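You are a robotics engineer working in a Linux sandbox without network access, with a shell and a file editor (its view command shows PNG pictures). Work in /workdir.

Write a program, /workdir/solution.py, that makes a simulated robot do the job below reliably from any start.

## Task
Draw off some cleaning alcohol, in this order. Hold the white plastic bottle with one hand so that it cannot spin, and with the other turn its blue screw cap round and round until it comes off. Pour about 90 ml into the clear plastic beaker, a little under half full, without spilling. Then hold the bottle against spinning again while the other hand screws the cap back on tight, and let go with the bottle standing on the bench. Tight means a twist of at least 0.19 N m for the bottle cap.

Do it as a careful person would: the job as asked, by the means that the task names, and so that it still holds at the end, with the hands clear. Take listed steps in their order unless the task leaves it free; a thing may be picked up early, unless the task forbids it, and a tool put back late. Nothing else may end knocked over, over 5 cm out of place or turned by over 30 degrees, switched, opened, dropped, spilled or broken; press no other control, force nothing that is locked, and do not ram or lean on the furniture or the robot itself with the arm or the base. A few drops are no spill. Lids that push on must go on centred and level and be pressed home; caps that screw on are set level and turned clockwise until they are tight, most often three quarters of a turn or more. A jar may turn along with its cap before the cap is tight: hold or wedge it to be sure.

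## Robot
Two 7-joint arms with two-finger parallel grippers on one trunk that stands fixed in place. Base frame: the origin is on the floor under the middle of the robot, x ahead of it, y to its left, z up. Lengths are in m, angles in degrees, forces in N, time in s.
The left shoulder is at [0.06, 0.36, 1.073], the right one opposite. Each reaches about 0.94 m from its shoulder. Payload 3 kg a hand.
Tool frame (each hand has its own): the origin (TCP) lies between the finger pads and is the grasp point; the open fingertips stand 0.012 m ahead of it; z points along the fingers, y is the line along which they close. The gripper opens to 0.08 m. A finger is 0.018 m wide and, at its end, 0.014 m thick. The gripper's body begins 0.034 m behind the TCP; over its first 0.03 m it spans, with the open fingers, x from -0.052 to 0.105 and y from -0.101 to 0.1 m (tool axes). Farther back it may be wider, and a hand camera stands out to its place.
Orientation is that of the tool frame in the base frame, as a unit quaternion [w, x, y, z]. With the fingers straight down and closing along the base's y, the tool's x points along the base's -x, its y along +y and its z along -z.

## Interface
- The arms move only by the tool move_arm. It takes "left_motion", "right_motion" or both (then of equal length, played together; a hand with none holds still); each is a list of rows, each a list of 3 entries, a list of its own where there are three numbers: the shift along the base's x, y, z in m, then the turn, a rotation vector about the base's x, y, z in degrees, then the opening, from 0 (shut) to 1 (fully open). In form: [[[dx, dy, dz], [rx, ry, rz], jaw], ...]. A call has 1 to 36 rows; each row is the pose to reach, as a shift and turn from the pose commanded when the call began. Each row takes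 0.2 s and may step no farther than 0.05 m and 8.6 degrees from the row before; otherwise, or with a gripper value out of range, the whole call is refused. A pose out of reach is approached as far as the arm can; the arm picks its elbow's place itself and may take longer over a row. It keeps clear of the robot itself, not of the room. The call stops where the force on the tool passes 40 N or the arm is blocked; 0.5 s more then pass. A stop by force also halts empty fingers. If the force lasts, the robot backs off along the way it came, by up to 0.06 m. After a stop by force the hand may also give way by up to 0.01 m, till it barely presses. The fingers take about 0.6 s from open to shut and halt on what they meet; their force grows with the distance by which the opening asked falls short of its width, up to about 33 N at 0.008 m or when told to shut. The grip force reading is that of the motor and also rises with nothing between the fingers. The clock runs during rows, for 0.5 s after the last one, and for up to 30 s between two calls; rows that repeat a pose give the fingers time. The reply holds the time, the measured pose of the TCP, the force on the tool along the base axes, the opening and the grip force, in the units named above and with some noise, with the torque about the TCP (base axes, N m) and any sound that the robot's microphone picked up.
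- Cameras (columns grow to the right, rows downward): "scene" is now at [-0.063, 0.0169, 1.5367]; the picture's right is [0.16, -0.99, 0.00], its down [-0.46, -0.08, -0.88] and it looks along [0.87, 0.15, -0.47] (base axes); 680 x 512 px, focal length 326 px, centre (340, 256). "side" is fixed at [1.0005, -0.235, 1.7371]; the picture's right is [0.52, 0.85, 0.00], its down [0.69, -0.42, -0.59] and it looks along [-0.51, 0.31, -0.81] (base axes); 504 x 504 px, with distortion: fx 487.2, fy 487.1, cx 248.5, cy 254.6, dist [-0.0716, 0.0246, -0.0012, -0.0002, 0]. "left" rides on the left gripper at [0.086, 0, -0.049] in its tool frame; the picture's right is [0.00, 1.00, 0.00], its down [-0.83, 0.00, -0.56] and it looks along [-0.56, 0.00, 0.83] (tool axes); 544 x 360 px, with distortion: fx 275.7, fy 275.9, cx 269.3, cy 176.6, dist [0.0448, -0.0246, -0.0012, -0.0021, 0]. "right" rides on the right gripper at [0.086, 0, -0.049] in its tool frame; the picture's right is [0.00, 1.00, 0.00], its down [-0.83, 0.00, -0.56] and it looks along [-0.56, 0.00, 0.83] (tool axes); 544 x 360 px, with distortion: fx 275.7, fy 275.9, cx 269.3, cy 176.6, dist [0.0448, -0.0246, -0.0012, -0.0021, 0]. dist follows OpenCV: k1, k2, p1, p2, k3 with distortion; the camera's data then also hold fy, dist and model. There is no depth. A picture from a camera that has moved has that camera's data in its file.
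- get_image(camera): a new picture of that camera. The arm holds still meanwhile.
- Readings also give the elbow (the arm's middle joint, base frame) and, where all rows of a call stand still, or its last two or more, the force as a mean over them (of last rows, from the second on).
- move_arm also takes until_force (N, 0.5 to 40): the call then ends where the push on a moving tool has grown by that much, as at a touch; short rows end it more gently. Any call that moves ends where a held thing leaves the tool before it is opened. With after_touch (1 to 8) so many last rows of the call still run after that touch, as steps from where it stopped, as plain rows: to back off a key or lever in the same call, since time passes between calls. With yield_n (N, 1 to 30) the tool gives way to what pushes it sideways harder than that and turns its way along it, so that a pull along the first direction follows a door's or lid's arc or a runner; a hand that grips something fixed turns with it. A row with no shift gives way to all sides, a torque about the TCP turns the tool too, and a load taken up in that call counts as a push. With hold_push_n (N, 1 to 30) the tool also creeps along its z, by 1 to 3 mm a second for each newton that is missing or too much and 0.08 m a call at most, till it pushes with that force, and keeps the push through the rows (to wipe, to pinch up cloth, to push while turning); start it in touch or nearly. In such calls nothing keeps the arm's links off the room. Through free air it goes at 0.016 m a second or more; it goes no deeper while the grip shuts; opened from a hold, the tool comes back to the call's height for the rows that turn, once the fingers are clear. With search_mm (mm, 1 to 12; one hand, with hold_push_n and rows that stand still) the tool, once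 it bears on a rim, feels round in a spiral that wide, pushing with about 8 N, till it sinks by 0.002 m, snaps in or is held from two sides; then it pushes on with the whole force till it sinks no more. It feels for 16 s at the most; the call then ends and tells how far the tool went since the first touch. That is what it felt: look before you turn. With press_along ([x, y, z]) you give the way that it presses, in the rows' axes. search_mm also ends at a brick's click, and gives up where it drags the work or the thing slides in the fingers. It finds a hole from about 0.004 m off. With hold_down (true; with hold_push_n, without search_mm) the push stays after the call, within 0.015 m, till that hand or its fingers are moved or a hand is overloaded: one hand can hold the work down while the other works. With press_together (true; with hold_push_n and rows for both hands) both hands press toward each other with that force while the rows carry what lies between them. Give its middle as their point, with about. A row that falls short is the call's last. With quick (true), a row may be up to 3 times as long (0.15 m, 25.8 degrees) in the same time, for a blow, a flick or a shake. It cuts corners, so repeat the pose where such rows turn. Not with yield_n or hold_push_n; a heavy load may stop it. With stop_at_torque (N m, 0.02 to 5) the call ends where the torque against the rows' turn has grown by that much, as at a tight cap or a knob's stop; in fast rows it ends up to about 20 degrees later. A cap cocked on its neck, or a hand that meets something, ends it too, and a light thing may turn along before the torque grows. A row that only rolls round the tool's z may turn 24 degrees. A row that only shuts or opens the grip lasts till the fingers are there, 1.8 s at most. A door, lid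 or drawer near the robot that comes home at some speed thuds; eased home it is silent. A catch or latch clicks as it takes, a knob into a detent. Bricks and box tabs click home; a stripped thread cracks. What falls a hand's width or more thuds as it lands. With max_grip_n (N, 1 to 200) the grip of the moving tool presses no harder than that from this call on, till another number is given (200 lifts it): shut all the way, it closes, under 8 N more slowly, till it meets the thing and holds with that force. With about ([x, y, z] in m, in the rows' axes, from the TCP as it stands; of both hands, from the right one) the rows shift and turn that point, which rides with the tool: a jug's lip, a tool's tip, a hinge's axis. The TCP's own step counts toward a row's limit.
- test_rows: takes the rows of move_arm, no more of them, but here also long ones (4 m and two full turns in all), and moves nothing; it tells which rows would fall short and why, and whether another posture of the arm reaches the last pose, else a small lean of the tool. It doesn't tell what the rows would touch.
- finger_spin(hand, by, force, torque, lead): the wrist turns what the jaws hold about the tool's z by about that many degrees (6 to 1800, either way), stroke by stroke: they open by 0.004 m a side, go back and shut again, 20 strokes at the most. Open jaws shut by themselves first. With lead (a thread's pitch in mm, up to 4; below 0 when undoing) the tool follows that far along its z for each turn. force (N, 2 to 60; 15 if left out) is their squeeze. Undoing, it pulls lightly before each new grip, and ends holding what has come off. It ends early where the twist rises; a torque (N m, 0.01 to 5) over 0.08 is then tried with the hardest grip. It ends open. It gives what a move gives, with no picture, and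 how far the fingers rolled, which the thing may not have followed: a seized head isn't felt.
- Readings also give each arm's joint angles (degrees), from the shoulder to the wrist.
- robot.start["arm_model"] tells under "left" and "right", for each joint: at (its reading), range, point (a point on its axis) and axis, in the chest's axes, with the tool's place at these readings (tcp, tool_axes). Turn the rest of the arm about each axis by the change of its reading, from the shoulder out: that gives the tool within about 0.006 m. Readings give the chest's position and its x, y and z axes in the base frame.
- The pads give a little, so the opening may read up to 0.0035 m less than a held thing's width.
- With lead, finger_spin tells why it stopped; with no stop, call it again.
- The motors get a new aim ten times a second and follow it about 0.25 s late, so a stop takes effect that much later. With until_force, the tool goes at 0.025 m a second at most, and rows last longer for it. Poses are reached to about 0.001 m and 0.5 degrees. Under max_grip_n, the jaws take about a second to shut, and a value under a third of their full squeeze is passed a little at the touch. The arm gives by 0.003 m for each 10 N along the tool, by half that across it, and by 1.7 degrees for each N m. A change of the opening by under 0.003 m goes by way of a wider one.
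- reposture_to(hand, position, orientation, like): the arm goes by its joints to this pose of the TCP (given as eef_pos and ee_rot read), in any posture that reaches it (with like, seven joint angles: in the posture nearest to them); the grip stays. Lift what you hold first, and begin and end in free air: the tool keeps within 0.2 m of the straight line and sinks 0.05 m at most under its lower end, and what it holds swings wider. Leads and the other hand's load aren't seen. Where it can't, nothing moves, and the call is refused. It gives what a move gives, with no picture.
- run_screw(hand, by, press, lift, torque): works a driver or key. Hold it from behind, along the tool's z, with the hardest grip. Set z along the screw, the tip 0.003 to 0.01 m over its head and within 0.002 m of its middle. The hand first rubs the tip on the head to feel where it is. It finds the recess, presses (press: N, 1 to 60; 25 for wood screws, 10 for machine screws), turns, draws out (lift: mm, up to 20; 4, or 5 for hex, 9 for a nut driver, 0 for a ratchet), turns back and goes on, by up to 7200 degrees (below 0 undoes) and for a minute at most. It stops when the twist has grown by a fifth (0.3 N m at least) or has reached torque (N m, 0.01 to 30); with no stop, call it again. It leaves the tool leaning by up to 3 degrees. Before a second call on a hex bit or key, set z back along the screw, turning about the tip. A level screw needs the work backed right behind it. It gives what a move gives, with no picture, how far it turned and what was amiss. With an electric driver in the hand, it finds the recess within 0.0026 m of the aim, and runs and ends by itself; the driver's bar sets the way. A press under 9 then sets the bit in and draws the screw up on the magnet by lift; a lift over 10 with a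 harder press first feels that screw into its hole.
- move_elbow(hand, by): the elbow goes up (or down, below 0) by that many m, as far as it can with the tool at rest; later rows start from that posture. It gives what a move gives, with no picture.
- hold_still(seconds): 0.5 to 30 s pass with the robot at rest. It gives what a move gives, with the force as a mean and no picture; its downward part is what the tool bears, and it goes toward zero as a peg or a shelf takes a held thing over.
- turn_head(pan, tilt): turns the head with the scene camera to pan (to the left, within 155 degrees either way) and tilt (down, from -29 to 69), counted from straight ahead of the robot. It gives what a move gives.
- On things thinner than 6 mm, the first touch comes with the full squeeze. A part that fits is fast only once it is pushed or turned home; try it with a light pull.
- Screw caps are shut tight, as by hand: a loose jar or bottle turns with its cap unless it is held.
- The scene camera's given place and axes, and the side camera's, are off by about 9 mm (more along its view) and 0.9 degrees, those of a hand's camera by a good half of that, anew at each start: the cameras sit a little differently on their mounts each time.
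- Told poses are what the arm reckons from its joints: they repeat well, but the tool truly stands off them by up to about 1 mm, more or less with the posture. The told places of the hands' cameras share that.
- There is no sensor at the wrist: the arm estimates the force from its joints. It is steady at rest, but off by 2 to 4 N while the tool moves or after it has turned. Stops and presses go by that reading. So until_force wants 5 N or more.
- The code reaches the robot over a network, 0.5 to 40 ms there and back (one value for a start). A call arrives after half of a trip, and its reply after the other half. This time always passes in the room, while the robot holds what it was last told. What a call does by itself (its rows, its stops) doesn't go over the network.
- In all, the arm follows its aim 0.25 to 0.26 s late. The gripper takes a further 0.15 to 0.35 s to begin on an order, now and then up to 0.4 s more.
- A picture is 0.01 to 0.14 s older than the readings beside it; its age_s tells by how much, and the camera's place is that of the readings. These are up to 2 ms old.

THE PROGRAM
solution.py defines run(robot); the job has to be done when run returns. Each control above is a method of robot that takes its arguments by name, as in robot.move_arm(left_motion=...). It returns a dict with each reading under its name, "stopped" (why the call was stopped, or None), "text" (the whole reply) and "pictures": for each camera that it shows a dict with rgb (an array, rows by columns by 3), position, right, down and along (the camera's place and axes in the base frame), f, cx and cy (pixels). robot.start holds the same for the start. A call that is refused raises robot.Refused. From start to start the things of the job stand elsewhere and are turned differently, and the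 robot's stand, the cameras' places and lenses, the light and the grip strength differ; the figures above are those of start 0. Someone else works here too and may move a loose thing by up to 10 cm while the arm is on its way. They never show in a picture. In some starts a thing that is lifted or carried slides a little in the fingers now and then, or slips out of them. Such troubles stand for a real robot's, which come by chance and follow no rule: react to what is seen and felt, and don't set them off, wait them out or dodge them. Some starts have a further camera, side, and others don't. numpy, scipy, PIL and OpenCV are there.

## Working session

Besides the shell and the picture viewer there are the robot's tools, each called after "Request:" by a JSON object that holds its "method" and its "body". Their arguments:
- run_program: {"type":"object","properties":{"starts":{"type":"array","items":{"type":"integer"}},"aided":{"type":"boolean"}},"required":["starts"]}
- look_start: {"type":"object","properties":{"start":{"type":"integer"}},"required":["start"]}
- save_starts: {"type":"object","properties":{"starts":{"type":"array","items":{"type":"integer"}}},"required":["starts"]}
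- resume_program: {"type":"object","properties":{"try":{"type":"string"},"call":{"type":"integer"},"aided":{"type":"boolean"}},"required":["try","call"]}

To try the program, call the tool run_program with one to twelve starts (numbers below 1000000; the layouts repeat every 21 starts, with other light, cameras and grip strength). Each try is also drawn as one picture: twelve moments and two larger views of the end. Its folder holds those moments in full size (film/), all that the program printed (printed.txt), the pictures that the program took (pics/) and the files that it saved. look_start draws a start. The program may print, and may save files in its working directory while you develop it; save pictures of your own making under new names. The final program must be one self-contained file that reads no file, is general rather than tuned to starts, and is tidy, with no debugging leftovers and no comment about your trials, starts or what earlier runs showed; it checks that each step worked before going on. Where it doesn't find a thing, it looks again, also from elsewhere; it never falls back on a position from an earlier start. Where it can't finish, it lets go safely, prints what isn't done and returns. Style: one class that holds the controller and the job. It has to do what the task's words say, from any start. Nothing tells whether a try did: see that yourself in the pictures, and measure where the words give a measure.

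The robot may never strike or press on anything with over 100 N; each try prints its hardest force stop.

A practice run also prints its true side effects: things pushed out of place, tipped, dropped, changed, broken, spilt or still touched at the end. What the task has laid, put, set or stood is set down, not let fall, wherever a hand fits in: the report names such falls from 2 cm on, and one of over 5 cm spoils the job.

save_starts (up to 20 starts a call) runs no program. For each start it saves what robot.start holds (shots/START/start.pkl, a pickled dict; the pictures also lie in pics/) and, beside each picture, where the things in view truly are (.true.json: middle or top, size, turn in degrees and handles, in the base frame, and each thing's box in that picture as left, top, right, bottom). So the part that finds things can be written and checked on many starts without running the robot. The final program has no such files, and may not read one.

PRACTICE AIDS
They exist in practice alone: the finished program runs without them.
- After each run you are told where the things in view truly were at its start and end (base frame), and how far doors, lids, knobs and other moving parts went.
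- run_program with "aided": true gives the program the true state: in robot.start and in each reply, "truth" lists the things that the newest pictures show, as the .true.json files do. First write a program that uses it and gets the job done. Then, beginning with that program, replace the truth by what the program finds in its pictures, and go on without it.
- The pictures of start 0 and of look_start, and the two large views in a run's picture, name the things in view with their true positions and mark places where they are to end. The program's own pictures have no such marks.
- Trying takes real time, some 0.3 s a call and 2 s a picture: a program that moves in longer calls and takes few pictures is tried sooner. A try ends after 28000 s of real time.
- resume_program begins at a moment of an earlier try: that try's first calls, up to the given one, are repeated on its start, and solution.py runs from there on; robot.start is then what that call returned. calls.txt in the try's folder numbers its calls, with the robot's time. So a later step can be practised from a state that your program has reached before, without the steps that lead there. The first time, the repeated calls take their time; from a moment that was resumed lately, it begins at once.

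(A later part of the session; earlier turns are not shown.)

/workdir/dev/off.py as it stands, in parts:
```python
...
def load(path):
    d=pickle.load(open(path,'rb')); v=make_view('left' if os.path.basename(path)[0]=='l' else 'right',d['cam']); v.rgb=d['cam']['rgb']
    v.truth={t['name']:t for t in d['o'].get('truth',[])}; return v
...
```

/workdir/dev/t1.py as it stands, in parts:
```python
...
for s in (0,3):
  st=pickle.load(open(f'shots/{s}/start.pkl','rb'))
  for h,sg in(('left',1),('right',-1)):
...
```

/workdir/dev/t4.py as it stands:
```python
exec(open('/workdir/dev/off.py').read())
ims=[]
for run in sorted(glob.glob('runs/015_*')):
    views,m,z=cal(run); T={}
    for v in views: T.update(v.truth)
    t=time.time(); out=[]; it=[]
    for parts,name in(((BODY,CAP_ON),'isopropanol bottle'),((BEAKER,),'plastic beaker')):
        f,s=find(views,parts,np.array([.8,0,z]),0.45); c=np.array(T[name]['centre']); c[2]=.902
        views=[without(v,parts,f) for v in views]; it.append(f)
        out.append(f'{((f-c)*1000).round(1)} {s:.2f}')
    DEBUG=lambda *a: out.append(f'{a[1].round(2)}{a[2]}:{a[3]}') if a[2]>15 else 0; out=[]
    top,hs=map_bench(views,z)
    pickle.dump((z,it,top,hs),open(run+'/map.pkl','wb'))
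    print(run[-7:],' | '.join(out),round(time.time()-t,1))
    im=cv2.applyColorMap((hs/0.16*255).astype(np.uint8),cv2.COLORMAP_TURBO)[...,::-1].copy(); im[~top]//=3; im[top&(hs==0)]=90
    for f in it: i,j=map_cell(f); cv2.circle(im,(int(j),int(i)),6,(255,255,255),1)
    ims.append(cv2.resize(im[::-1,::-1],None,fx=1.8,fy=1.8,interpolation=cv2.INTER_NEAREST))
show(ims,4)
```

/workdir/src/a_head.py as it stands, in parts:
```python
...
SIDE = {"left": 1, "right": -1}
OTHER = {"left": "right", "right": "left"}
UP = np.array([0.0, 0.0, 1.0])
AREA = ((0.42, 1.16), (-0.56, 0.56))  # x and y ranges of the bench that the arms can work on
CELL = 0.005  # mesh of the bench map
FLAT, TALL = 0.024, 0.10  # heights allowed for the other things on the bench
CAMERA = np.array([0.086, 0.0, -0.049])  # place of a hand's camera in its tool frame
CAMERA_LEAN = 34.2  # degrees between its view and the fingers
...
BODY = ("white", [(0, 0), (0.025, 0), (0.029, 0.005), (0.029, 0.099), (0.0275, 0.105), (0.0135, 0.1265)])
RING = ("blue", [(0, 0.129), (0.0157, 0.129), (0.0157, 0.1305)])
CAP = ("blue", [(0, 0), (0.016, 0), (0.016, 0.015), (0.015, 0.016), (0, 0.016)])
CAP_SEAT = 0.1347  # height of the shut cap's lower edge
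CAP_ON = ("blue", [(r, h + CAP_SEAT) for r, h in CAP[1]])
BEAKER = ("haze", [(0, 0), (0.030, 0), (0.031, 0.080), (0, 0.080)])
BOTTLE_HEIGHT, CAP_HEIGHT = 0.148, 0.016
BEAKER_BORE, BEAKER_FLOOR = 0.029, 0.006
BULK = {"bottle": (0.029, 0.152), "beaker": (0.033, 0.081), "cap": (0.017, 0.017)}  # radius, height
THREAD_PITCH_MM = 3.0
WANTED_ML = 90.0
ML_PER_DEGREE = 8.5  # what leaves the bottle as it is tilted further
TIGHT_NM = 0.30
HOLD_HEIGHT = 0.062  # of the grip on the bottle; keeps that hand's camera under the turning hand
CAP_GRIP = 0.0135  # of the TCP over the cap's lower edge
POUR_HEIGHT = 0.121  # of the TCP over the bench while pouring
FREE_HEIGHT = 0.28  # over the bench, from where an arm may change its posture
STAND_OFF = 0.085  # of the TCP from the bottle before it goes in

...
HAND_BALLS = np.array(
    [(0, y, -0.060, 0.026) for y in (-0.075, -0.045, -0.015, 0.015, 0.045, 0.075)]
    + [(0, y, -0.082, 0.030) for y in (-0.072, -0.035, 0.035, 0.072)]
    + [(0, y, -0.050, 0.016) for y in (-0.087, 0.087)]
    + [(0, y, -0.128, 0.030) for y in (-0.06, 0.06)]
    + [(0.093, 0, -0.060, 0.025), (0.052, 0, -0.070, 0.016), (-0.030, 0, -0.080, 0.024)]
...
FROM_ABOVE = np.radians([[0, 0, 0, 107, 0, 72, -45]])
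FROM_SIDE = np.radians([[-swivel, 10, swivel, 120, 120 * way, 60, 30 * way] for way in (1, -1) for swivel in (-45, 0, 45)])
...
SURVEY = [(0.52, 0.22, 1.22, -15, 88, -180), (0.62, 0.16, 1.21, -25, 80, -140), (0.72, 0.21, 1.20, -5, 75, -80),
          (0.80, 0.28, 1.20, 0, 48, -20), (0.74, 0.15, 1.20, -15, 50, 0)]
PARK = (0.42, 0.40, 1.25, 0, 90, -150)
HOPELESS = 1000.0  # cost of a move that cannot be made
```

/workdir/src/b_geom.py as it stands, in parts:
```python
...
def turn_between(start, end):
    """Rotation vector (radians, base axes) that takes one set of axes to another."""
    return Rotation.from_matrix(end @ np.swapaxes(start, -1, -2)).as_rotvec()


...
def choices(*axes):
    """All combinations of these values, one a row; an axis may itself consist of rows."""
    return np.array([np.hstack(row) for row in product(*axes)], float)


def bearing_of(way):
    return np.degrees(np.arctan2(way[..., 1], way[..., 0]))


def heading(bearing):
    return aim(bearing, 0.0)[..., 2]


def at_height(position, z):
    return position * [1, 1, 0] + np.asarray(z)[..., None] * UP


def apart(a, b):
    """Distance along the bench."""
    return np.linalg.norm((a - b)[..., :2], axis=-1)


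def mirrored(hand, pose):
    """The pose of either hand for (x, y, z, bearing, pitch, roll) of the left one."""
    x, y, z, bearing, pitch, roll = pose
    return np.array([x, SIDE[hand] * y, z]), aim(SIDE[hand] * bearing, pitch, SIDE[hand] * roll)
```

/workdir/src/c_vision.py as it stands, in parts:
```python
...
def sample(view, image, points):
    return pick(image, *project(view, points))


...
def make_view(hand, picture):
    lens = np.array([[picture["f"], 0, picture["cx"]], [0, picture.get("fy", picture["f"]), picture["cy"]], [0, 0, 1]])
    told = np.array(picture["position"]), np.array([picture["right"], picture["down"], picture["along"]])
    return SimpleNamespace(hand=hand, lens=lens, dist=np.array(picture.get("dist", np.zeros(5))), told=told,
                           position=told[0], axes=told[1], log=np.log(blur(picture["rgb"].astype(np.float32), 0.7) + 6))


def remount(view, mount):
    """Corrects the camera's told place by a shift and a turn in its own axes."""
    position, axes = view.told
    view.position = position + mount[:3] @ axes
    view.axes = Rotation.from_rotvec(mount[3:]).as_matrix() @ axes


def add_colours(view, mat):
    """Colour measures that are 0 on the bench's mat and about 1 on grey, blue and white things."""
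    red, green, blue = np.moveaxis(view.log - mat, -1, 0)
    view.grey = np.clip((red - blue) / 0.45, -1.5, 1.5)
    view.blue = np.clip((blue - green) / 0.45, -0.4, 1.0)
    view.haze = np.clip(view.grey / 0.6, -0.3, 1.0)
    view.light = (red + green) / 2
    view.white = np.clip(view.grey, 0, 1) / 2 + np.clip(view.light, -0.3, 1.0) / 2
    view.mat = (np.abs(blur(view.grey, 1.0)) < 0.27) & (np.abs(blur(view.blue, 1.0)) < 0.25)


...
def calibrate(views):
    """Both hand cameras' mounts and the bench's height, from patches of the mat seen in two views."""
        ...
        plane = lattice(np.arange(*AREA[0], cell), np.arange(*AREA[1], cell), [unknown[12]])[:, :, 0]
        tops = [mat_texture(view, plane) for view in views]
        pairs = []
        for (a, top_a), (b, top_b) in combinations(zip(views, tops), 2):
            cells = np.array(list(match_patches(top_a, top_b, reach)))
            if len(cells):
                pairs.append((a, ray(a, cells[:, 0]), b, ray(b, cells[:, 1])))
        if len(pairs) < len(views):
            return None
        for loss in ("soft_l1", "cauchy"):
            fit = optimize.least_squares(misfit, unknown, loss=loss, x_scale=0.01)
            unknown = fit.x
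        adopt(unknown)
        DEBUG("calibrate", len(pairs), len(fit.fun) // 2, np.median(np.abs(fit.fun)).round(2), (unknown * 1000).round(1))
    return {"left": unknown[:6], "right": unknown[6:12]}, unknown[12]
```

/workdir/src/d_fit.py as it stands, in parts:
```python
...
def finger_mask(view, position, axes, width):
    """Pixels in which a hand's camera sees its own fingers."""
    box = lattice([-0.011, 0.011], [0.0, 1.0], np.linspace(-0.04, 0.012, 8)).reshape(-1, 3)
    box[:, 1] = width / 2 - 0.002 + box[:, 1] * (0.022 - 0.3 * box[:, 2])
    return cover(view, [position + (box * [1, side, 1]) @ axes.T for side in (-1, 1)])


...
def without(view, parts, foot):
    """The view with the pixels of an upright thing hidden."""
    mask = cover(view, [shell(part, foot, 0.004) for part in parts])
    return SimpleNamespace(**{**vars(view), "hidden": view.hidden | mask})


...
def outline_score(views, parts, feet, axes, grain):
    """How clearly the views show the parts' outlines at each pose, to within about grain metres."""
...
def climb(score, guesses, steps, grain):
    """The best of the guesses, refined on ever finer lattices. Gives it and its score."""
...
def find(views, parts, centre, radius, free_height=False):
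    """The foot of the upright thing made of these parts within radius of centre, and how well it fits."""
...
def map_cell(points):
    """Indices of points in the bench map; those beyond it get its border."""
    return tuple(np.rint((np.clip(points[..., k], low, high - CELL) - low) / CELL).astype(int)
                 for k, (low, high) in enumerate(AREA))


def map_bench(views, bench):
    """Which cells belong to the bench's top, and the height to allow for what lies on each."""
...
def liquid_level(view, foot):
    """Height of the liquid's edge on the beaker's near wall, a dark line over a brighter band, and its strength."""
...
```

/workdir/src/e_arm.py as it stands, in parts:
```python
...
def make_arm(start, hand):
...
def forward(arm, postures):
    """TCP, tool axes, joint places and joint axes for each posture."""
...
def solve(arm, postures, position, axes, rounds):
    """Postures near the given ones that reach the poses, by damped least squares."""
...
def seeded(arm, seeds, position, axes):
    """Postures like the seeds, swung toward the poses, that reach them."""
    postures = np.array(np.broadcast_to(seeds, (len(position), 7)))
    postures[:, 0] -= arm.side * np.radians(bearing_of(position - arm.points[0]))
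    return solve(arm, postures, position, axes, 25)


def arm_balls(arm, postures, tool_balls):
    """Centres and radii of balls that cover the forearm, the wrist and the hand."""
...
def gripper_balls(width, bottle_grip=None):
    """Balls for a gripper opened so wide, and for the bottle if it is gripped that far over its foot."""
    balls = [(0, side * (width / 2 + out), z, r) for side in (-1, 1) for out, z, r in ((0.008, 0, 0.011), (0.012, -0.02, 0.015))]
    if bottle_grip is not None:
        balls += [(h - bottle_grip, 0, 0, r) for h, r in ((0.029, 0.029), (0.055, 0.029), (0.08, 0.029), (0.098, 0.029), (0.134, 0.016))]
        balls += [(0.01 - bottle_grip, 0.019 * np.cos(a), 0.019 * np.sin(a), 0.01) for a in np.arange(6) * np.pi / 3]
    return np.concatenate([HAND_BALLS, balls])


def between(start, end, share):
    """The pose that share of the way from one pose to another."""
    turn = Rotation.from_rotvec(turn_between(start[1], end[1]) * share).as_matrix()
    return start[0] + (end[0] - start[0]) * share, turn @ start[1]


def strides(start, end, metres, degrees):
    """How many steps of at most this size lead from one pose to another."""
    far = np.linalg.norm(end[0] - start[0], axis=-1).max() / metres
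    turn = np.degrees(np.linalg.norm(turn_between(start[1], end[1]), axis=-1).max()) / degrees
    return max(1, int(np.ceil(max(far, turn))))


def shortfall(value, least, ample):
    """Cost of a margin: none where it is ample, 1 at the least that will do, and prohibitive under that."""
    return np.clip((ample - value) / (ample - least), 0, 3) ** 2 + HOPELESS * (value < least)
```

```bash
cd /workdir; sed -i 's/return np.concatenate(\[HAND_BALLS, balls\])/return np.concatenate([balls, HAND_BALLS])/' src/e_arm.py
sed -i 's/^STAND_OFF = /LIFTS = (0.018, 0.042, 0.105)  # heights at which the bottle may be carried\nSTAND_OFF = /; s/^BOTTLE_HEIGHT, CAP_HEIGHT = 0.148, 0.016/BOTTLE_HEIGHT, RING_HEIGHT = 0.148, 0.130/' src/a_head.py
cat >> src/e_arm.py <<'E'


def on_bottle(lie, height):
    """The point of a held bottle's axis at this height, from its lie: the ring's place in the tool frame and its lean."""
    lean = lie[..., 3]
    return lie[..., :3] + (height - RING_HEIGHT) * np.stack([np.cos(lean), 0 * lean, np.sin(lean)], -1)


def upright_lie(grip_height):
    return np.array([RING_HEIGHT - grip_height, 0, 0, 0])


def cheapest(plans, what):
    if not plans:
        raise RuntimeError(f"found no way to {what}")
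    return min(plans, key=lambda plan: plan.cost)


def feasible(cost, **columns):
    """The plans that can be carried out, cheapest first, from arrays with one entry for each."""
    return [SimpleNamespace(cost=cost[k], **{name: column[k] for name, column in columns.items()})
            for k in np.argsort(cost) if cost[k] < HOPELESS]
E
cat > src/f_job.py <<'E'


class AlcoholJob:
    """Controls the two arms through the job. A step that goes wrong raises RuntimeError and is begun anew."""

    def __init__(self, robot):
        self.robot = robot
        self.reading = robot.start
        self.arms = {hand: make_arm(robot.start, hand) for hand in SIDE}
        self.opening = {hand: 0.08 for hand in SIDE}
        self.mats = self.mounts = self.bench = None  # found by the first survey
        self.to_edge = self.to_clutter = None  # distances over the bench map
        self.place = {}  # feet of the things that stand on the bench
        self.grip = None  # how the bottle is held
        self.cap_hand = None  # the hand that holds the loose cap
        self.capped = True
        self.dry_roll = 76.0  # nothing more is expected to flow before this tilt

    # ------------------------------------------------------------ moving

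    def pose(self, hand):
        quaternion = np.roll(self.reading[f"{hand}_ee_rot"], -1)
        return np.array(self.reading[f"{hand}_eef_pos"]), Rotation.from_quat(quaternion).as_matrix()

    def posture(self, hand):
        return np.radians([self.reading[f"{hand}_joint angles"]])

    def holds(self, hand, diameter):
        return abs(self.reading[f"{hand}_gripper_width"] - (diameter - 0.0015)) < 0.003

    def follow(self, hand, poses, **options):
        """Plays one row for each pose. Gives why it was stopped, if it was."""
        for first in range(0, len(poses), 36):
            position, axes = self.pose(hand)
            rows = [[(p - position).tolist(), np.degrees(turn_between(axes, a)).tolist(), self.opening[hand] / 0.08]
                    for p, a in poses[first:first + 36]]
            self.reading = self.robot.move_arm(**{f"{hand}_motion": rows}, **options)
            if self.reading["stopped"]:
                return self.reading["stopped"]
        return None

    def move(self, hand, *poses, pace=1.0):
        """Goes smoothly from pose to pose on straight lines."""
        rows, last = [], self.pose(hand)
        for pose in poses:
            count = strides(last, pose, 0.026 * pace, 4.8 * pace) + 1
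            rows += [between(last, pose, (1 - np.cos(np.pi * k / count)) / 2) for k in range(1, count + 1)]
            last = pose
        stopped = self.follow(hand, rows + [last])
        if stopped or strides(self.pose(hand), last, 0.006, 2.5) > 1:
            raise RuntimeError(f"the {hand} hand didn't get there ({stopped or 'it fell short'})")
        if strides(self.pose(hand), last, 0.0008, 0.5) > 1:
            self.follow(hand, [last, last])

    def jaws(self, hand, *openings):
        for self.opening[hand] in openings:
            row = [[0, 0, 0], [0, 0, 0], self.opening[hand] / 0.08]
            self.reading = self.robot.move_arm(**{f"{hand}_motion": [row, row]})

    def touch_down(self, hand, depth):
        """Lowers the hand slowly till what it holds bears on something. Tells whether it does."""
        position, axes = self.pose(hand)
        return bool(self.follow(hand, [(position - UP * d, axes) for d in np.arange(0.0008, depth, 0.0008)], until_force=6))

    def rise(self, hand):
        position, axes = self.pose(hand)
        if position[2] < self.bench + FREE_HEIGHT - 0.01:
            self.move(hand, (at_height(position, self.bench + FREE_HEIGHT), axes))

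    def travel(self, hand, pose, posture=None):
        """Goes by the joints to a pose in free air, in legs that stay high over the bench."""
        arm = self.arms[hand]
        if posture is None:
            posture = seeded(arm, FROM_ABOVE, pose[0][None], pose[1])[0]
        self.rise(hand)
        start = self.posture(hand)
        legs = int(np.ceil(np.degrees(np.abs(posture - start)[0, :6].max()) / 50))
        for leg in range(1, legs + 1):
            via = start + (posture - start) * leg / legs
            position, axes = (part[0] for part in forward(arm, via)[:2])
            centres, radii = arm_balls(arm, via, HAND_BALLS)
            lowest = min(position[2] - 0.04, (centres[0, :, 2] - radii)[centres[0, :, 0] > AREA[0][0]].min(initial=9))
            position, axes = pose if leg == legs else (position + UP * max(0, self.bench + 0.22 - lowest), axes)
            self.reading = self.robot.reposture_to(
                hand=hand, position=position.tolist(), orientation=np.roll(Rotation.from_matrix(axes).as_quat(), 1).tolist(),
                like=np.degrees(solve(arm, via, position, axes, 8)[0]).tolist())
        if strides(self.pose(hand), pose, 0.01, 3) > 1:
            raise RuntimeError(f"the {hand} arm didn't reach its posture")

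    def park(self, hand):
        if strides(self.pose(hand), mirrored(hand, PARK), 0.02, 5) > 1:
            self.travel(hand, mirrored(hand, PARK))

    # ------------------------------------------------------------ seeing

    def picture(self, hand):
        view = make_view(hand, self.robot.get_image(camera=hand)["pictures"][hand])
        view.tool = (*self.pose(hand), self.reading[f"{hand}_gripper_width"])
        return view

    def develop(self, view):
        add_colours(view, self.mats[view.hand])
        remount(view, self.mounts[view.hand])
        view.hidden = finger_mask(view, *view.tool)
        return view

    def look(self, hand):
        return self.develop(self.picture(hand))

    def parts(self, name):
        return {"bottle": (BODY, CAP_ON if self.capped else RING), "beaker": (BEAKER,), "cap": (CAP,)}[name]

    def survey(self, shift):
        """Looks over the bench with both hands, finds the things of the job and maps the rest."""
        views = []
        for hand in SIDE:
            for number, pose in enumerate(SURVEY):
                position, axes = mirrored(hand, pose)
                go = self.travel if number == 0 and self.mounts else self.move
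                go(hand, (position + shift, axes))
                views.append(self.picture(hand))
        if self.mounts is None:
            self.mats = {hand: mat_colour([view for view in views if view.hand == hand]) for hand in SIDE}
            for view in views:
                add_colours(view, self.mats[view.hand])
            self.mounts, self.bench = calibrate(views)
        views = [self.develop(view) for view in views]
        for name in ("bottle", "beaker") if self.capped else ("bottle", "beaker", "cap"):
            foot, score = find(views, self.parts(name), np.array([0.8, 0.0, self.bench]), 0.48)
            DEBUG("survey", name, foot, score)
            if score < 0.23:
                raise RuntimeError(f"the {name} isn't seen standing on the bench")
            self.place[name] = foot
            views = [without(view, self.parts(name), foot) for view in views]
        top, heights = map_bench(views, self.bench)
        self.to_edge = CELL * (ndimage.distance_transform_edt(top) - ndimage.distance_transform_edt(~top))
        self.to_clutter = {height: CELL * ndimage.distance_transform_edt(heights < height) for height in (FLAT, TALL)}

    def confirm(self, name, view):
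        """Checks that a thing still stands where it was, and notes its place more exactly."""
        before = self.place[name]
        foot, score = find([view], self.parts(name)[:1], before, 0.02)
        DEBUG("confirm", name, foot, score)
        if score < 0.2 or apart(foot, before) > 0.012:
            foot, score = find([view], self.parts(name)[:1], before, 0.13)
            DEBUG("confirm wide", name, foot, score)
            if score > 0.3:
                self.place[name] = foot
            raise RuntimeError(f"the {name} is no longer where it was")
        self.place[name] = foot

    def sight(self, hand, part, foot):
        """The foot of a small upright part, from two looks from opposite sides whose errors cancel."""
        position = at_height(foot, self.bench + SIGHT_HEIGHT)
        bearing = bearing_of(foot - self.arms[hand].points[0])
        rolls = [(position, aim(bearing, 90, -SIDE[hand] * roll)) for roll in np.linspace(45, 225, 10)]
        if self.pose(hand)[1][2, 2] > -0.99 or apart(self.pose(hand)[0], foot) > 0.25:
            self.travel(hand, (at_height(foot, self.bench + FREE_HEIGHT), rolls[0][1]))
        else:
            self.travel(hand, (at_height(foot, self.bench + FREE_HEIGHT), rolls[0][1]))
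        self.move(hand, rolls[0])
        views = [self.look(hand)]
        self.follow(hand, [(self.pose(hand)[0], self.pose(hand)[1] @ rolls[0][1].T @ axes) for _, axes in rolls[1:]])
        self.move(hand, rolls[-1])
        views.append(self.look(hand))
        found, score = find(views, (part,), foot, 0.015, free_height=True)
        DEBUG("sight", foot, found, score, [find([v], (part,), foot, 0.015) for v in views])
        if score < 0.2:
            raise RuntimeError("the cap or the neck isn't seen from above")
        return found

    def see_bottle_in_hand(self, guesses):
        """The lie of the held bottle that best fits a picture from its hand."""
        hand = self.grip.hand
        view, (position, axes) = self.look(hand), self.pose(hand)

        def score(lies, grain):
            feet = on_bottle(lies, 0.0)
            return outline_score([view], (BODY, RING), position + feet @ axes.T, (on_bottle(lies, 1.0) - feet) @ axes.T, grain)

        lie, fit = climb(score, guesses, [0.003, 0.001, 0.003, 0.06], 0.003)
        DEBUG("in hand", lie[:3] * 1000, np.degrees(lie[3]), fit)
        return lie

    def check_grip(self):
        """Notes how the bottle lies in the fingers now. Tells whether it has slid too far to go on."""
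        grip = self.grip
        if not self.holds(grip.hand, 0.058):
            return True
        slides = choices(np.arange(-0.045, 0.0091, 0.003), [0], np.arange(-0.018, 0.0331, 0.003), np.arange(-4, 5) * 0.09)
        slide = self.see_bottle_in_hand(grip.first_seen + slides) - grip.first_seen
        grip.lie = upright_lie(grip.height) + slide
        return np.linalg.norm(slide[:3]) > 0.008 or abs(slide[3]) > np.radians(6)

    def require_grip(self):
        if self.check_grip():
            raise RuntimeError("the bottle has slid in the fingers")

    # ------------------------------------------------------------ planning

    def room(self, points, ignore):
        """Distance of points from the things on the bench."""
        cells, over = map_cell(points), points[..., 2] - self.bench
        prisms = [(distance[cells], height) for height, distance in self.to_clutter.items()]
        prisms += [(apart(points, foot) - BULK[name][0], BULK[name][1]) for name, foot in self.place.items() if name not in ignore]
        return np.min([np.hypot(np.maximum(beside, 0), np.maximum(over - height, 0)) for beside, height in prisms], 0)

    def rehearse(self, hand, postures, path, tool_balls, ignore=("bottle",), other_arm=None):
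        """Follows many paths in thought. Gives their costs by the worst moment, and the postures at their ends."""
        arm, cost = self.arms[hand], 0.0
        count = max(len(np.atleast_2d(position)) for position, _ in path)
        postures = np.broadcast_to(postures, (count, 7))
        for start, end in zip(path, path[1:]):
            steps = strides(start, end, 0.03, 12)
            for step in range(1, steps + 1):
                position, axes = between(start, end, step / steps)
                before, postures = postures, solve(arm, postures, position, axes, 3)
                tcp, reached, joints, _ = forward(arm, postures)
                miss = np.linalg.norm(tcp - position, axis=-1) + 0.1 * np.abs(reached - axes).max((1, 2))
                stretch = np.linalg.norm(joints[:, 5] - joints[:, 0], axis=-1)
                to_limit = np.degrees(np.minimum(postures - arm.limits[0], arm.limits[1] - postures).min(1))
                centres, radii = arm_balls(arm, postures, tool_balls)
                off_bench = np.hypot(np.maximum(-self.to_edge[map_cell(centres)] - 0.01, 0),
                                     np.maximum(centres[..., 2] - self.bench, 0)) - radii
                now = (HOPELESS * (miss > 0.002) + shortfall(to_limit, 4, 20) + shortfall(-stretch, -0.709, -0.67)
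                       + shortfall(stretch, 0.27, 0.35) + shortfall(-np.degrees(np.abs(postures - before).max(1)), -35, -15)
                       + shortfall(joints[:, 3, 2] - joints[:, 0, 2], -0.03, 0.08)
                       + shortfall(arm.side * joints[:, 3, 1], 0.08, 0.22)
                       + shortfall(off_bench[:, len(tool_balls) - len(HAND_BALLS):].min(1), 0.006, 0.014)
                       + 2 * shortfall((self.room(centres, ignore) - radii).min(1), 0.004, 0.03))
                if other_arm is not None:
                    now += shortfall(gap_between(centres, radii, *other_arm), 0.03, 0.07)
                cost = np.maximum(cost, now)
        return cost, postures

    def balls_of(self, hand, posture):
        centres, radii = arm_balls(self.arms[hand], np.atleast_2d(posture), gripper_balls(0.058, HOLD_HEIGHT))
        return centres[0], radii

    def free_spots(self, room, ignore):
        spots = choices(np.arange(0.5, 0.86, 0.025), np.arange(-0.4, 0.41, 0.025), [self.bench])
        return spots[(self.to_edge[map_cell(spots)] > 0.06) & (self.room(spots, ignore) > room)]

    def grip_path(self, position, axes):
        """From free air down in front of the bottle and in."""
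        back = -heading(bearing_of(axes[..., 2]))
        return [(at_height(position + (STAND_OFF + 0.04) * back, self.bench + FREE_HEIGHT), axes),
                (position + STAND_OFF * back, axes), (position, axes)]

    def plan_grips(self, hand, feet, heights):
        """Ways to take the bottle from the side, were it at any of these feet."""
        options = choices(feet, np.arange(-75, 76, 15), heights, FROM_SIDE)
        feet, heights = options[:, :3], options[:, 4]
        bearings = bearing_of(feet - self.arms[hand].points[0]) + options[:, 3]
        path = self.grip_path(feet + heights[:, None] * UP, aim(bearings, 0.0))
        start = seeded(self.arms[hand], options[:, 5:], *path[0])
        cost, end = self.rehearse(hand, start, path, gripper_balls(0.08))
        return feasible(cost + 0.1 * np.abs(end[:, 2]), hand=[hand] * len(cost), foot=feet, bearing=bearings,
                        height=heights, start=start, end=end)

    def carry_path(self, start, lie, foot, bearing, lift):
        """Up, across and down till the bottle stands upright on foot."""
        lean = np.degrees(lie[3])
        axes = aim(bearing, np.clip(lean, -3, 3) - lean)
        end = foot - axes @ on_bottle(lie, 0.0)
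        high = end[..., 2] + lift
        return [start, (at_height(start[0], np.maximum(start[0][2], high)), start[1]), (at_height(end, high), axes), (end, axes)]

    def plan_carries(self, hand, posture, lie, feet):
        """Ways to set the held bottle down at any of these feet and withdraw."""
        start = tuple(part[0] for part in forward(self.arms[hand], np.atleast_2d(posture))[:2])
        options = choices(feet, np.arange(-75, 76, 15), LIFTS)
        bearings = bearing_of(start[1][:, 2]) + options[:, 3]
        path = self.carry_path(start, lie, options[:, :3], bearings, options[:, 4])
        cost, end = self.rehearse(hand, posture, path, gripper_balls(0.058, RING_HEIGHT - lie[0]))
        cost = np.maximum(cost, self.rehearse(hand, end, self.grip_path(*path[-1])[::-1], gripper_balls(0.08))[0])
        return feasible(cost + 15 * options[:, 4] + np.abs(options[:, 3]) / 400, foot=options[:, :3], bearing=bearings, lift=options[:, 4])

    def pour_pose(self, lie, bearing, pitch, way, roll):
        """The hand's pose at this roll; from 65 degrees on the bottle's lip is just past the beaker's middle."""
        lip = aim(bearing, pitch, way * max(roll, 65)) @ on_bottle(lie, BOTTLE_HEIGHT - 0.005)
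        back = np.interp(roll, [0, 45, 65], [0.06, 0.04, 0]) * heading(bearing)
        return (at_height(self.place["beaker"] - lip - back, self.bench + POUR_HEIGHT),
                aim(bearing, pitch * min(roll / 45, 1), way * roll))

    def pour_path(self, start, lie, bearing, pitch, way, lift):
        """From the bench to beside the beaker, then tilting over it."""
        tilts = [self.pour_pose(lie, bearing, pitch, way, roll) for roll in (0, 45, 65, 98)]
        high = start[0][2] + lift
        return [start, (at_height(start[0], high), start[1]), (at_height(tilts[0][0], high), tilts[0][1])] + tilts

    def plan_pours(self, hand, posture):
        """Ways to pour for a hand that holds the bottle on the bench in this posture."""
        start = tuple(part[0] for part in forward(self.arms[hand], np.atleast_2d(posture))[:2])
        straight = bearing_of(self.place["beaker"] - self.arms[hand].points[0])
        bearing, pitch, way, lift = choices(straight + np.arange(-60, 61, 10), (4, 12, 22, 32), (1, -1), LIFTS).T
        path = self.pour_path(start, upright_lie(HOLD_HEIGHT), bearing, pitch, way, lift)
        cost, end = self.rehearse(hand, posture, path, gripper_balls(0.058, HOLD_HEIGHT))
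        return feasible(cost + 15 * lift + pitch / 100, bearing=bearing, pitch=pitch, way=way, lift=lift, end=end)

    def plan_watch(self, hand, other_arm):
        """A pose from which this hand's camera sees the beaker's wall past the other arm."""
        arm, middle = self.arms[hand], self.place["beaker"] + 0.04 * UP
        holds = [(28 + CAMERA_LEAN, 180, *FROM_ABOVE[0])] + [(8, 0, *seed) for seed in FROM_SIDE]
        options = choices(bearing_of(middle - arm.points[0]) + np.arange(-60, 61, 15), (0.2, 0.25, 0.3, 0.36), holds)
        axes = aim(options[:, 0], options[:, 2], options[:, 3])
        eye = middle - options[:, 1:2] * aim(options[:, 0], 35.0)[..., 2]
        position = eye - axes @ CAMERA
        path = [(at_height(position, self.bench + FREE_HEIGHT), axes), (position, axes)]
        start = seeded(arm, options[:, 4:], *path[0])
        cost, _ = self.rehearse(hand, start, path, gripper_balls(0.08), (), other_arm)
        line = middle + (eye - middle)[:, None] * np.linspace(0.15, 1, 12)[:, None]
        cost += shortfall(gap_between(line, np.zeros(12), *other_arm), 0.02, 0.06) + 4 * options[:, 1]
        return cheapest(feasible(cost, position=position, axes=axes, start=start), "watch the beaker")

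    def plan_stations(self, hand, feet):
        """Ways for this hand to hold the bottle at any of these feet while the other one works the cap."""
        shoulder = self.arms[OTHER[hand]].points[0]
        feet = feet[apart(feet, shoulder) < REACH_FROM_ABOVE]
        if not len(feet) or apart(self.place.get("cap", shoulder), shoulder) > REACH_FROM_ABOVE:
            return []
        plans = self.plan_grips(hand, feet, [HOLD_HEIGHT])
        for plan in plans:
            plan.cost += 0.5 * shortfall(-apart(plan.foot, shoulder), -REACH_FROM_ABOVE, -0.68)
            plan.cost += 0.5 * shortfall(self.to_edge[map_cell(plan.foot)], 0, 0.11) + 3 * apart(plan.foot, self.place["bottle"])
        plans.sort(key=lambda plan: plan.cost)
        for wrist in (1, -1) if self.to_pour else ():
            alike = [plan for plan in plans if np.sign(plan.end[4]) == wrist]
            pours = self.plan_pours(hand, alike[0].end) if alike else []
            for plan in alike:
                plan.cost += min(pours[0].cost, 4) if pours else 4
        return plans

    # ------------------------------------------------------------ handling the bottle

    def take_bottle(self, plan):
        hand, axes = plan.hand, aim(plan.bearing, 0.0)
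        DEBUG("take", plan)

        def path():
            return self.grip_path(self.place["bottle"] + plan.height * UP, axes)

        self.park(OTHER[hand])
        self.travel(hand, path()[0], plan.start)
        for pose in (between(*path()[:2], 0.4), path()[1]):
            self.move(hand, pose, pace=0.7)
            self.confirm("bottle", self.look(hand))
        self.move(hand, *path()[1:], pace=0.4)
        self.grip = SimpleNamespace(hand=hand, height=plan.height, lie=upright_lie(plan.height), first_seen=None, for_capping=False)
        self.jaws(hand, 0.064, 0.0)
        if not self.holds(hand, 0.058):
            raise RuntimeError("the fingers didn't close on the bottle")
        near = np.arange(-0.009, 0.0091, 0.003)
        seen = self.see_bottle_in_hand(self.grip.lie + choices(near, [0], near, [0]))
        if np.abs(seen - self.grip.lie)[:3].max() > 0.007:
            raise RuntimeError("the bottle isn't in the middle of the fingers")
        self.grip.first_seen = seen
        self.place["bottle"] = at_height(self.pose(hand)[0], self.bench)

    def carry(self, *poses):
        """Moves the bottle gently, with a look at the grip every few centimetres."""
        hand = self.grip.hand
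        for pose in poses:
            start = self.pose(hand)
            legs = strides(start, pose, 0.1, 50)
            for leg in range(1, legs + 1) if strides(start, pose, 0.002, 1) > 1 else ():
                self.move(hand, between(start, pose, leg / legs), pace=0.6)
                self.require_grip()

    def set_down(self, plan):
        hand = self.grip.hand
        self.carry(*self.carry_path(self.pose(hand), self.grip.lie, plan.foot, plan.bearing, plan.lift)[1:3])
        self.lower_bottle(plan.foot, plan.bearing)

    def lower_bottle(self, foot, bearing):
        hand = self.grip.hand
        position, axes = self.carry_path(self.pose(hand), self.grip.lie, foot, bearing, 0.0)[-1]
        self.move(hand, (position + 0.005 * UP, axes), pace=0.4)
        self.place["bottle"] = foot
        if not self.touch_down(hand, 0.012):
            raise RuntimeError("the bottle didn't meet the bench")

    def let_go(self):
        """Opens the fingers little by little, so that the bottle stays put, and withdraws."""
        if self.grip:
            hand, self.grip = self.grip.hand, None
            self.jaws(hand, 0.060, 0.064, 0.08)
            self.move(hand, self.grip_path(*self.pose(hand))[1], pace=0.4)
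            self.rise(hand)

    def fetch(self, stations):
        """Brings the bottle to the best of these stations that a hand can carry it to."""
        feet = np.array(list(dict.fromkeys(tuple(plan.foot) for plan in stations))[:8])
        worth = {tuple(plan.foot): plan.cost for plan in reversed(stations)}
        plans = []
        for hand in SIDE:
            for grip in self.plan_grips(hand, [self.place["bottle"]], (HOLD_HEIGHT, 0.085))[:3]:
                plans += [SimpleNamespace(grip=grip, carry=carry, cost=grip.cost + 15 * grip.height + carry.cost + worth[tuple(carry.foot)])
                          for carry in self.plan_carries(hand, grip.end, upright_lie(grip.height), feet)]
        plan = cheapest(plans, "bring the bottle within reach of both hands")
        DEBUG("fetch", plan.carry)
        self.take_bottle(plan.grip)
        self.set_down(plan.carry)
        self.let_go()

    def hold_for_capping(self):
        """Holds the bottle on the bench where the other hand reaches its cap. Gives that other hand."""
        if not (self.grip and self.grip.for_capping):
            self.let_go()
            here = [plan for hand in SIDE for plan in self.plan_stations(hand, self.place["bottle"][None])]
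            if not here:
                spots = self.free_spots(0.08, ("bottle",))[::2]
                spots = spots[np.abs(spots[:, 1]) < 0.24]
                self.fetch(sorted((plan for hand in SIDE for plan in self.plan_stations(hand, spots)), key=lambda plan: plan.cost))
                here = [plan for hand in SIDE for plan in self.plan_stations(hand, self.place["bottle"][None])]
            self.take_bottle(cheapest(here, "hold the bottle"))
            self.grip.for_capping = True
        return OTHER[self.grip.hand]

    # ------------------------------------------------------------ handling the cap

    def plan_from_above(self, hand, spots):
        """Ways from where this hand is to a cap on any of these spots, clear of the bottle and its hand."""
        position, axes = self.pose(hand)
        options = choices(spots, np.arange(-160, 161, 20))
        turned = axes @ Rotation.from_euler("z", options[:, 3:], degrees=True).as_matrix()
        path = [(position, axes), (at_height(options[:, :3], position[2]), turned), (options[:, :3] + CAP_GRIP * UP, turned)]
        other_arm = self.balls_of(OTHER[hand], self.posture(OTHER[hand]))
        cost, above = self.rehearse(hand, self.posture(hand), path[:2], gripper_balls(0.05), ("bottle", "cap"))
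        cost = np.maximum(cost, self.rehearse(hand, above, path[1:], gripper_balls(0.05), ("cap",), other_arm)[0])
        return feasible(cost + np.abs(options[:, 3]) / 600, foot=options[:, :3], axes=turned)

    def grip_cap(self, hand, foot, axes):
        self.opening[hand] = 0.05
        self.move(hand, (at_height(foot, self.pose(hand)[0][2]), axes), (foot + 0.04 * UP, axes), pace=0.8)
        self.move(hand, (foot + CAP_GRIP * UP, axes), pace=0.25)
        self.jaws(hand, 0.036, 0.0)
        if not self.holds(hand, 0.032):
            raise RuntimeError("the fingers didn't close on the cap")

    def lay_cap_aside(self):
        hand, shoulder = self.cap_hand, self.arms[self.cap_hand].points[0]
        spots = self.free_spots(0.05, ("cap",))
        spots = spots[(apart(spots, shoulder) < REACH_FROM_ABOVE) & (apart(spots, self.pose(hand)[0]) < 0.32)]
        plans = self.plan_from_above(hand, spots)
        for plan in plans:
            plan.cost += (3 * apart(plan.foot, self.pose(hand)[0]) + shortfall(-apart(plan.foot, shoulder), -REACH_FROM_ABOVE, -0.62)
                          + shortfall(self.to_edge[map_cell(plan.foot)], 0, 0.12)
                          + shortfall(apart(plan.foot, self.place["beaker"]), 0, 0.2))
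        plan = cheapest(plans, "lay the cap aside")
        DEBUG("cap spot", plan.foot, plan.cost)
        axes = aim(bearing_of(plan.axes[:, 0]), 90.0)
        self.move(hand, (at_height(plan.foot, self.pose(hand)[0][2]), axes), (plan.foot + (CAP_GRIP + 0.008) * UP, axes), pace=0.8)
        self.touch_down(hand, 0.014)
        self.place["cap"], self.cap_hand = plan.foot, None
        self.jaws(hand, 0.034, 0.038, 0.05)
        self.move(hand, (plan.foot + 0.05 * UP, axes), pace=0.4)
        self.opening[hand] = 0.08
        self.rise(hand)

    # ------------------------------------------------------------ the job

    def uncap(self):
        hand = self.hold_for_capping()
        cap = self.sight(hand, CAP, self.place["bottle"] + CAP_SEAT * UP)
        self.grip_cap(hand, cap, self.pose(hand)[1])
        for _ in range(3):
            self.reading = self.robot.finger_spin(hand=hand, by=-720, force=30, lead=-THREAD_PITCH_MM)
            if "come off" in (self.reading["stopped"] or ""):
                break
        else:
            raise RuntimeError("the cap didn't come off")
        self.jaws(hand, 0.0)
        position, axes = self.pose(hand)
        self.move(hand, (position + 0.018 * UP, axes), pace=0.25)
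        if not self.holds(hand, 0.032):
            raise RuntimeError("the cap slipped out of the fingers")
        self.cap_hand, self.capped = hand, False
        self.move(hand, (at_height(position, self.bench + SIGHT_HEIGHT), axes), pace=0.5)
        self.look(hand)
        self.lay_cap_aside()

    def poured_ml(self, hand):
        view = self.look(hand)
        self.confirm("beaker", view)
        level, strength = liquid_level(view, self.place["beaker"])
        DEBUG("level", level, strength)
        return np.pi * BEAKER_BORE ** 2 * (level - BEAKER_FLOOR) * 1e6 if strength > 0.06 else 0.0

    def pour(self):
        plans = self.plan_pours(self.grip.hand, self.posture(self.grip.hand)) if self.grip else []
        if not plans:
            self.let_go()
            grips = []
            for hand in SIDE:
                for grip in self.plan_grips(hand, [self.place["bottle"]], [HOLD_HEIGHT]):
                    if sum(g.hand == hand and g.end[4] * grip.end[4] > 0 for g in grips) < 2:
                        grip.cost += min([plan.cost for plan in self.plan_pours(hand, grip.end)], default=HOPELESS)
                        grips.append(grip)
            self.take_bottle(cheapest([grip for grip in grips if grip.cost < HOPELESS], "pour into the beaker"))
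            plans = self.plan_pours(self.grip.hand, self.posture(self.grip.hand))
        plan, grip = cheapest(plans, "pour into the beaker"), self.grip
        DEBUG("pour", plan)
        hand, watcher = grip.hand, OTHER[grip.hand]
        home, home_bearing = self.place["bottle"], bearing_of(self.pose(hand)[1][:, 2])

        def tilted(roll):
            return self.pour_pose(grip.lie, plan.bearing, plan.pitch, plan.way, roll)

        self.park(watcher)
        path = self.pour_path(self.pose(hand), grip.lie, plan.bearing, plan.pitch, plan.way, plan.lift)
        swept = [self.balls_of(hand, self.rehearse(hand, self.posture(hand), path[:count], HAND_BALLS)[1]) for count in (2, 4, 5, 7)]
        watch = self.plan_watch(watcher, tuple(np.concatenate(part) for part in zip(*swept)))
        DEBUG("watch", watch)
        self.travel(watcher, (at_height(watch.position, self.bench + FREE_HEIGHT), watch.axes), watch.start)
        self.move(watcher, (watch.position, watch.axes), pace=0.7)
        self.poured_ml(watcher)
        self.carry(*path[1:3])
        self.poured_ml(watcher)
        self.carry(tilted(0), tilted(45))
        self.poured_ml(watcher)
        self.carry(tilted(65))
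        roll = self.dry_roll
        try:
            while (missing := WANTED_ML - self.poured_ml(watcher)) > 3:
                roll += np.clip(0.8 * missing / ML_PER_DEGREE, 0.4, 4)
                DEBUG("roll", roll, missing)
                if roll > 98:
                    raise RuntimeError("no more liquid is seen to arrive in the beaker")
                self.move(hand, tilted(roll), pace=0.25)
                self.dry_roll = roll - 2
                self.reading = self.robot.hold_still(seconds=3)
                self.require_grip()
        finally:
            self.move(hand, tilted(65), pace=0.6)
            self.reading = self.robot.hold_still(seconds=1.5)
            self.move(hand, tilted(45), tilted(0), pace=0.6)
        self.poured_ml(watcher)
        self.to_pour = False
        self.park(watcher)
        self.require_grip()
        self.carry(path[2])
        self.set_down(SimpleNamespace(foot=home, bearing=home_bearing, lift=plan.lift))
        if np.abs((grip.lie - upright_lie(grip.height)) / [0.002, 1, 0.003, 0.02]).max() > 1:
            self.let_go()

    def recap(self):
        hand = self.hold_for_capping()
        neck = self.sight(hand, RING, self.place["bottle"])
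        cap = at_height(self.sight(hand, CAP, self.place["cap"]), self.bench + 0.0005)
        axes = aim(bearing_of(cheapest(self.plan_from_above(hand, [cap]), "pick up the cap").axes[:, 0]), 90.0)
        self.grip_cap(hand, cap, axes)
        self.look(hand)
        self.move(hand, (cap + (CAP_GRIP + 0.015) * UP, axes), pace=0.3)
        if not self.holds(hand, 0.032):
            raise RuntimeError("the cap slipped out of the fingers")
        self.cap_hand = hand
        high = self.bench + SIGHT_HEIGHT
        self.move(hand, (at_height(cap, high), axes), (at_height(neck, high), axes), pace=0.8)
        self.look(hand)
        self.move(hand, (at_height(neck, self.bench + BOTTLE_HEIGHT + CAP_GRIP + 0.004), axes), pace=0.4)
        self.touch_down(hand, 0.016)
        self.look(OTHER[hand])
        self.cap_hand, self.capped = None, True
        del self.place["cap"]
        self.reading = self.robot.finger_spin(hand=hand, by=720, force=30, torque=TIGHT_NM, lead=THREAD_PITCH_MM)
        self.look(OTHER[hand])
        self.jaws(hand, 0.05)
        self.rise(hand)
        self.park(hand)
        self.let_go()
        self.park(OTHER[hand])

    def run(self):
        self.to_pour = True
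        self.survey(np.zeros(3))
        self.uncap()
        self.pour()
        self.recap()
E
cat > src/z_run.py <<'E'


def run(robot):
    AlcoholJob(robot).run()
E
python - <<'E'
s=open('/workdir/src/c_vision.py').read()
s=s.replace('''def add_colours(''','''def mat_colour(views):
    """The logarithms of the mat's red, green and blue as one camera renders them."""
    middle = choices(np.arange(0.65, 0.96, 0.01), np.arange(-0.3, 0.31, 0.01), [0.9])
    logs = np.array([np.concatenate([sample(view, view.log[..., k].copy(), middle) for view in views]) for k in range(3)])
    return (np.nanmedian(logs - logs[1], 1) + np.nanmedian(logs[1])).astype(np.float32)


def add_colours(''').replace("            return None\n",'            raise RuntimeError("too little of the bench is seen")\n')
open('/workdir/src/c_vision.py','w').write(s)
s=open('/workdir/src/e_arm.py').read()
s=s.replace('''def between(''','''def gap_between(centres, radii, other_centres, other_radii):
    """The least gap between each set of balls and one other set."""
    return np.min([(np.linalg.norm(centres - centre, axis=-1) - radii).min(1) - radius
                   for centre, radius in zip(other_centres, other_radii)], 0)


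def between(''')
open('/workdir/src/e_arm.py','w').write(s)
s=open('/workdir/src/a_head.py').read()
s=s.replace("FREE_HEIGHT =","SIGHT_HEIGHT = 0.21  # of the TCP over the bench for sighting and carrying the cap\nREACH_FROM_ABOVE = 0.735  # from a shoulder along the bench, with the fingers straight down\nFREE_HEIGHT =")
open('/workdir/src/a_head.py','w').write(s)
E
cat > dev/dbg.py <<'E'


import pickle, time, traceback
np.set_printoptions(precision=4, suppress=True, linewidth=250)
_LOG = []
def DEBUG(*a):
    def f(x):
        if isinstance(x, SimpleNamespace): return {k: (np.degrees(v).round().astype(int).tolist() if k in('start','end') else np.round(v,3).tolist() if not isinstance(v,str) else v) for k,v in vars(x).items() if k!='axes'}
        return round(float(x),4) if isinstance(x,(float,np.floating)) else x
    with open('log.txt','a') as o: print(*map(f,a), file=o)
class _Spy:
    def __init__(s, robot):
        s._r=robot; s.start=robot.start; s.Refused=robot.Refused; s.n=0; s.last=robot.start; s.job=None
    def __getattr__(s, name):
        def call(**kw):
            s.n+=1
            try: o=getattr(s._r,name)(**kw)
            except s._r.Refused as e:
                DEBUG('  #%d'%s.n,name,'REFUSED',str(e),{k:v for k,v in kw.items() if 'motion' not in k}); raise
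            who='<'.join(f.name for f in traceback.extract_stack()[-2:-6:-1])
            T={t['name']:t for t in o.get('truth',[])}
            tr=' '.join(f"{k}={T[n]['centre']}/{T[n]['tilt']}" for k,n in(('B','isopropanol bottle'),('C','bottle cap'),('K','plastic beaker')) if n in T)
            if name=='get_image':
                j=s.job; c=kw['camera']
                pickle.dump({'cam':o['pictures'][c],'o':{'truth':o.get('truth',[])},'reading':{k:v for k,v in s.last.items() if k!='pictures'},'who':who,
                    'state':{k:getattr(j,k,None) for k in('mats','mounts','bench','place','grip','capped')}},open(f'{c[0]}{s.n}.pkl','wb'))
                DEBUG('  #%d'%s.n,'pic',c,who,tr)
            else:
                s.last=o; h=kw.get('hand') or ('left' if 'left_motion' in kw else 'right')
                extra=[l for l in o['text'].split('\n') if not l.startswith(('left_','right_','chest','head','clock'))]
                DEBUG('  #%d'%s.n,name,h,who,'t',o['clock'],o[h+'_eef_pos'],'q',np.round(o[h+'_joint angles']).astype(int).tolist(),'F',o[h+'_contact_force'],'w',o[h+'_gripper_width'],extra,tr)
            return o
        return call
def run(robot):
    spy=_Spy(robot); job=AlcoholJob(spy); spy.job=job
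    try: job.run()
    except Exception as e:
        DEBUG('CRASH',traceback.format_exc()); print('CRASH',repr(e))
    pickle.dump({k:v for k,v in vars(job).items() if k not in('robot','reading')},open('job.pkl','wb'))
E
cat > dev/build.sh <<'E'
#!/bin/bash
cd /workdir
if [ "$1" = final ]; then cat src/[a-z]_*.py | grep -v '^ *DEBUG(' > solution.py; else cat src/[a-y]_*.py dev/dbg.py $1 > solution.py; fi
python -c "import ast;ast.parse(open('solution.py').read())"; wc -l solution.py
E
chmod +x dev/build.sh; dev/build.sh
```

```text
1119 solution.py
```

```bash
cd /workdir; python dev/t4.py >/dev/null; cat > dev/fake.py <<'E'
exec(open('/workdir/dev/off.py').read())
class Fake:
    class Refused(Exception): pass
    def __init__(s,st):
        s.start=st; s.arm={h:make_arm(st,h) for h in SIDE}; s.q={h:np.radians([st[h+'_joint angles']]) for h in SIDE}; s.t=0; s.n=0
    def out(s,stop=None):
        o={'stopped':stop}; s.n+=1
        for h in SIDE:
            p,R=forward(s.arm[h],s.q[h])[:2]
            o[h+'_eef_pos']=p[0]; o[h+'_ee_rot']=np.roll(Rotation.from_matrix(R[0]).as_quat(),1); o[h+'_joint angles']=np.degrees(s.q[h][0]); o[h+'_gripper_width']=0.08
        return o
    def move_arm(s,left_motion=None,right_motion=None,**kw):
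        h='left' if left_motion else 'right'; p,R=forward(s.arm[h],s.q[h])[:2]; lp,lr=np.zeros(3),np.eye(3)
        for d,r,j in left_motion or right_motion:
            M=Rotation.from_rotvec(r,degrees=True).as_matrix()
            if np.linalg.norm(d-lp)>0.05 or np.degrees(np.linalg.norm(turn_between(lr,M)))>(8.6 if np.linalg.norm(d-lp)>1e-6 else 24): raise s.Refused('row')
            lp,lr=np.array(d),M
            s.q[h]=solve(s.arm[h],s.q[h],p+d,M@R,5); s.t+=0.2
        s.t+=0.5
        return s.out('touch' if 'until_force' in kw else None)
    def reposture_to(s,hand,position,orientation,like):
        q=solve(s.arm[hand],np.radians([like]),np.array(position),Rotation.from_quat(np.roll(orientation,-1)).as_matrix(),10)
        qs=s.q[hand]+(q-s.q[hand])*np.linspace(0,1,12)[:,None]; c,r=arm_balls(s.arm[hand],qs,gripper_balls(.08))
        low=(c[...,2]-r)[c[...,0]>0.5].min(initial=9)-0.902; oc,orr=arm_balls(s.arm[OTHER[hand]],s.q[OTHER[hand]],HAND_BALLS)
        g=gap_between(c,r,oc[0],orr).min()
        if low<0.175 or g<0.02: DEBUG('  !repost',hand,round(low,3),round(g,3),np.degrees(s.q[hand][0]).round(),np.degrees(q[0]).round())
        s.q[hand]=q; s.t+=3; return s.out()
    def hold_still(s,seconds): s.t+=seconds; return s.out()
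    def finger_spin(s,hand,by,**kw):
        s.q[hand][0,6]=np.radians(np.random.uniform(-195,100)); s.t+=25; return s.out('it has come off' if by<0 else 'tight twist')
class J(AlcoholJob):
    vol=0
    def holds(s,*a): return True
    def look(s,h): s.pics+=1
    def confirm(s,*a): pass
    def see_bottle_in_hand(s,g): s.pics+=1; return upright_lie(s.grip.height)
    def poured_ml(s,h):
        s.pics+=1; s.vol=max(s.vol,(np.degrees(np.arccos(s.pose(s.grip.hand)[1][2,0]))-80)*8.5); return s.vol
def fmt(x):
    if isinstance(x,SimpleNamespace): return ' '.join(f"{k}={np.degrees(v).round().astype(int).tolist() if k=='end' else np.round(v,2 if k in('cost','foot','position') else 3 if k in('lift','height') else 0) if not isinstance(v,str) else v}" for k,v in vars(x).items() if k not in('axes','start'))
    return x
def DEBUG(*a):
    if a[0] not in('sight','roll','level'): print('  ',*map(fmt,a))
find=lambda views,parts,foot,*a,**k:(foot,0.5)
def setup(run):
    st=pickle.load(open('shots/'+str(int(run.split('start')[1])%21)+'/start.pkl','rb')); j=J(Fake(st)); j.pics=0
    if os.path.exists(run+'/map.pkl'):
        j.bench,(b,k),top,hs=pickle.load(open(run+'/map.pkl','rb')); j.place={'bottle':b,'beaker':k}
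        j.to_edge = CELL * (ndimage.distance_transform_edt(top) - ndimage.distance_transform_edt(~top))
        j.to_clutter = {h: CELL * ndimage.distance_transform_edt(hs < h) for h in (FLAT, TALL)}
    j.to_pour=True
    return j
if __name__=='__main__':
  for run in sorted(glob.glob('runs/015_*')):
    if len(sys.argv)>1 and run.split('start')[1] not in sys.argv[1:]: continue
    j=setup(run); print(run,j.place); t=time.time()
    try: j.uncap(); j.pour(); j.recap()
    except RuntimeError as e: print('   FAIL',e)
    print('   cpu',round(time.time()-t),'sim',round(j.robot.t),'calls',j.robot.n,'pics',j.pics)
E
python dev/fake.py 0 3
```

```text
runs/015_start0 {'bottle': array([0.61 , 0.189, 0.902]), 'beaker': array([ 0.828, -0.106,  0.902])}
   take cost=2.08 hand=right foot=[0.61 0.19 0.9 ] bearing=-0.0 height=0.062 end=[27, 49, 36, 95, -134, 82, -48]
   cap spot [0.675 0.4   0.902] 0.6960408257641958
   pour cost=1.76 bearing=-12.0 pitch=4.0 way=1.0 lift=0.018 end=[-2, 55, 45, 80, -141, 64, 37]
   FAIL found no way to watch the beaker
   cpu 4 sim 83 calls 29 pics 6
runs/015_start3 {'bottle': array([0.797, 0.237, 0.901]), 'beaker': array([ 0.91 , -0.097,  0.901])}
   fetch cost=0.27 foot=[0.73 0.18 0.9 ] bearing=21.0 lift=0.018
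   take cost=0.0 hand=left foot=[0.8  0.24 0.9 ] bearing=21.0 height=0.085 end=[16, 32, 1, 107, -135, 58, -28]
   take cost=2.47 hand=right foot=[0.73 0.18 0.9 ] bearing=-6.0 height=0.062 end=[25, 62, 35, 72, -137, 75, -56]
   cap spot [0.7   0.4   0.901] 0.9035119168496833
   pour cost=1.76 bearing=-43.0 pitch=4.0 way=-1.0 lift=0.018 end=[10, 52, 25, 74, -114, 80, -158]
   FAIL found no way to watch the beaker
   cpu 7 sim 133 calls 51 pics 11
```

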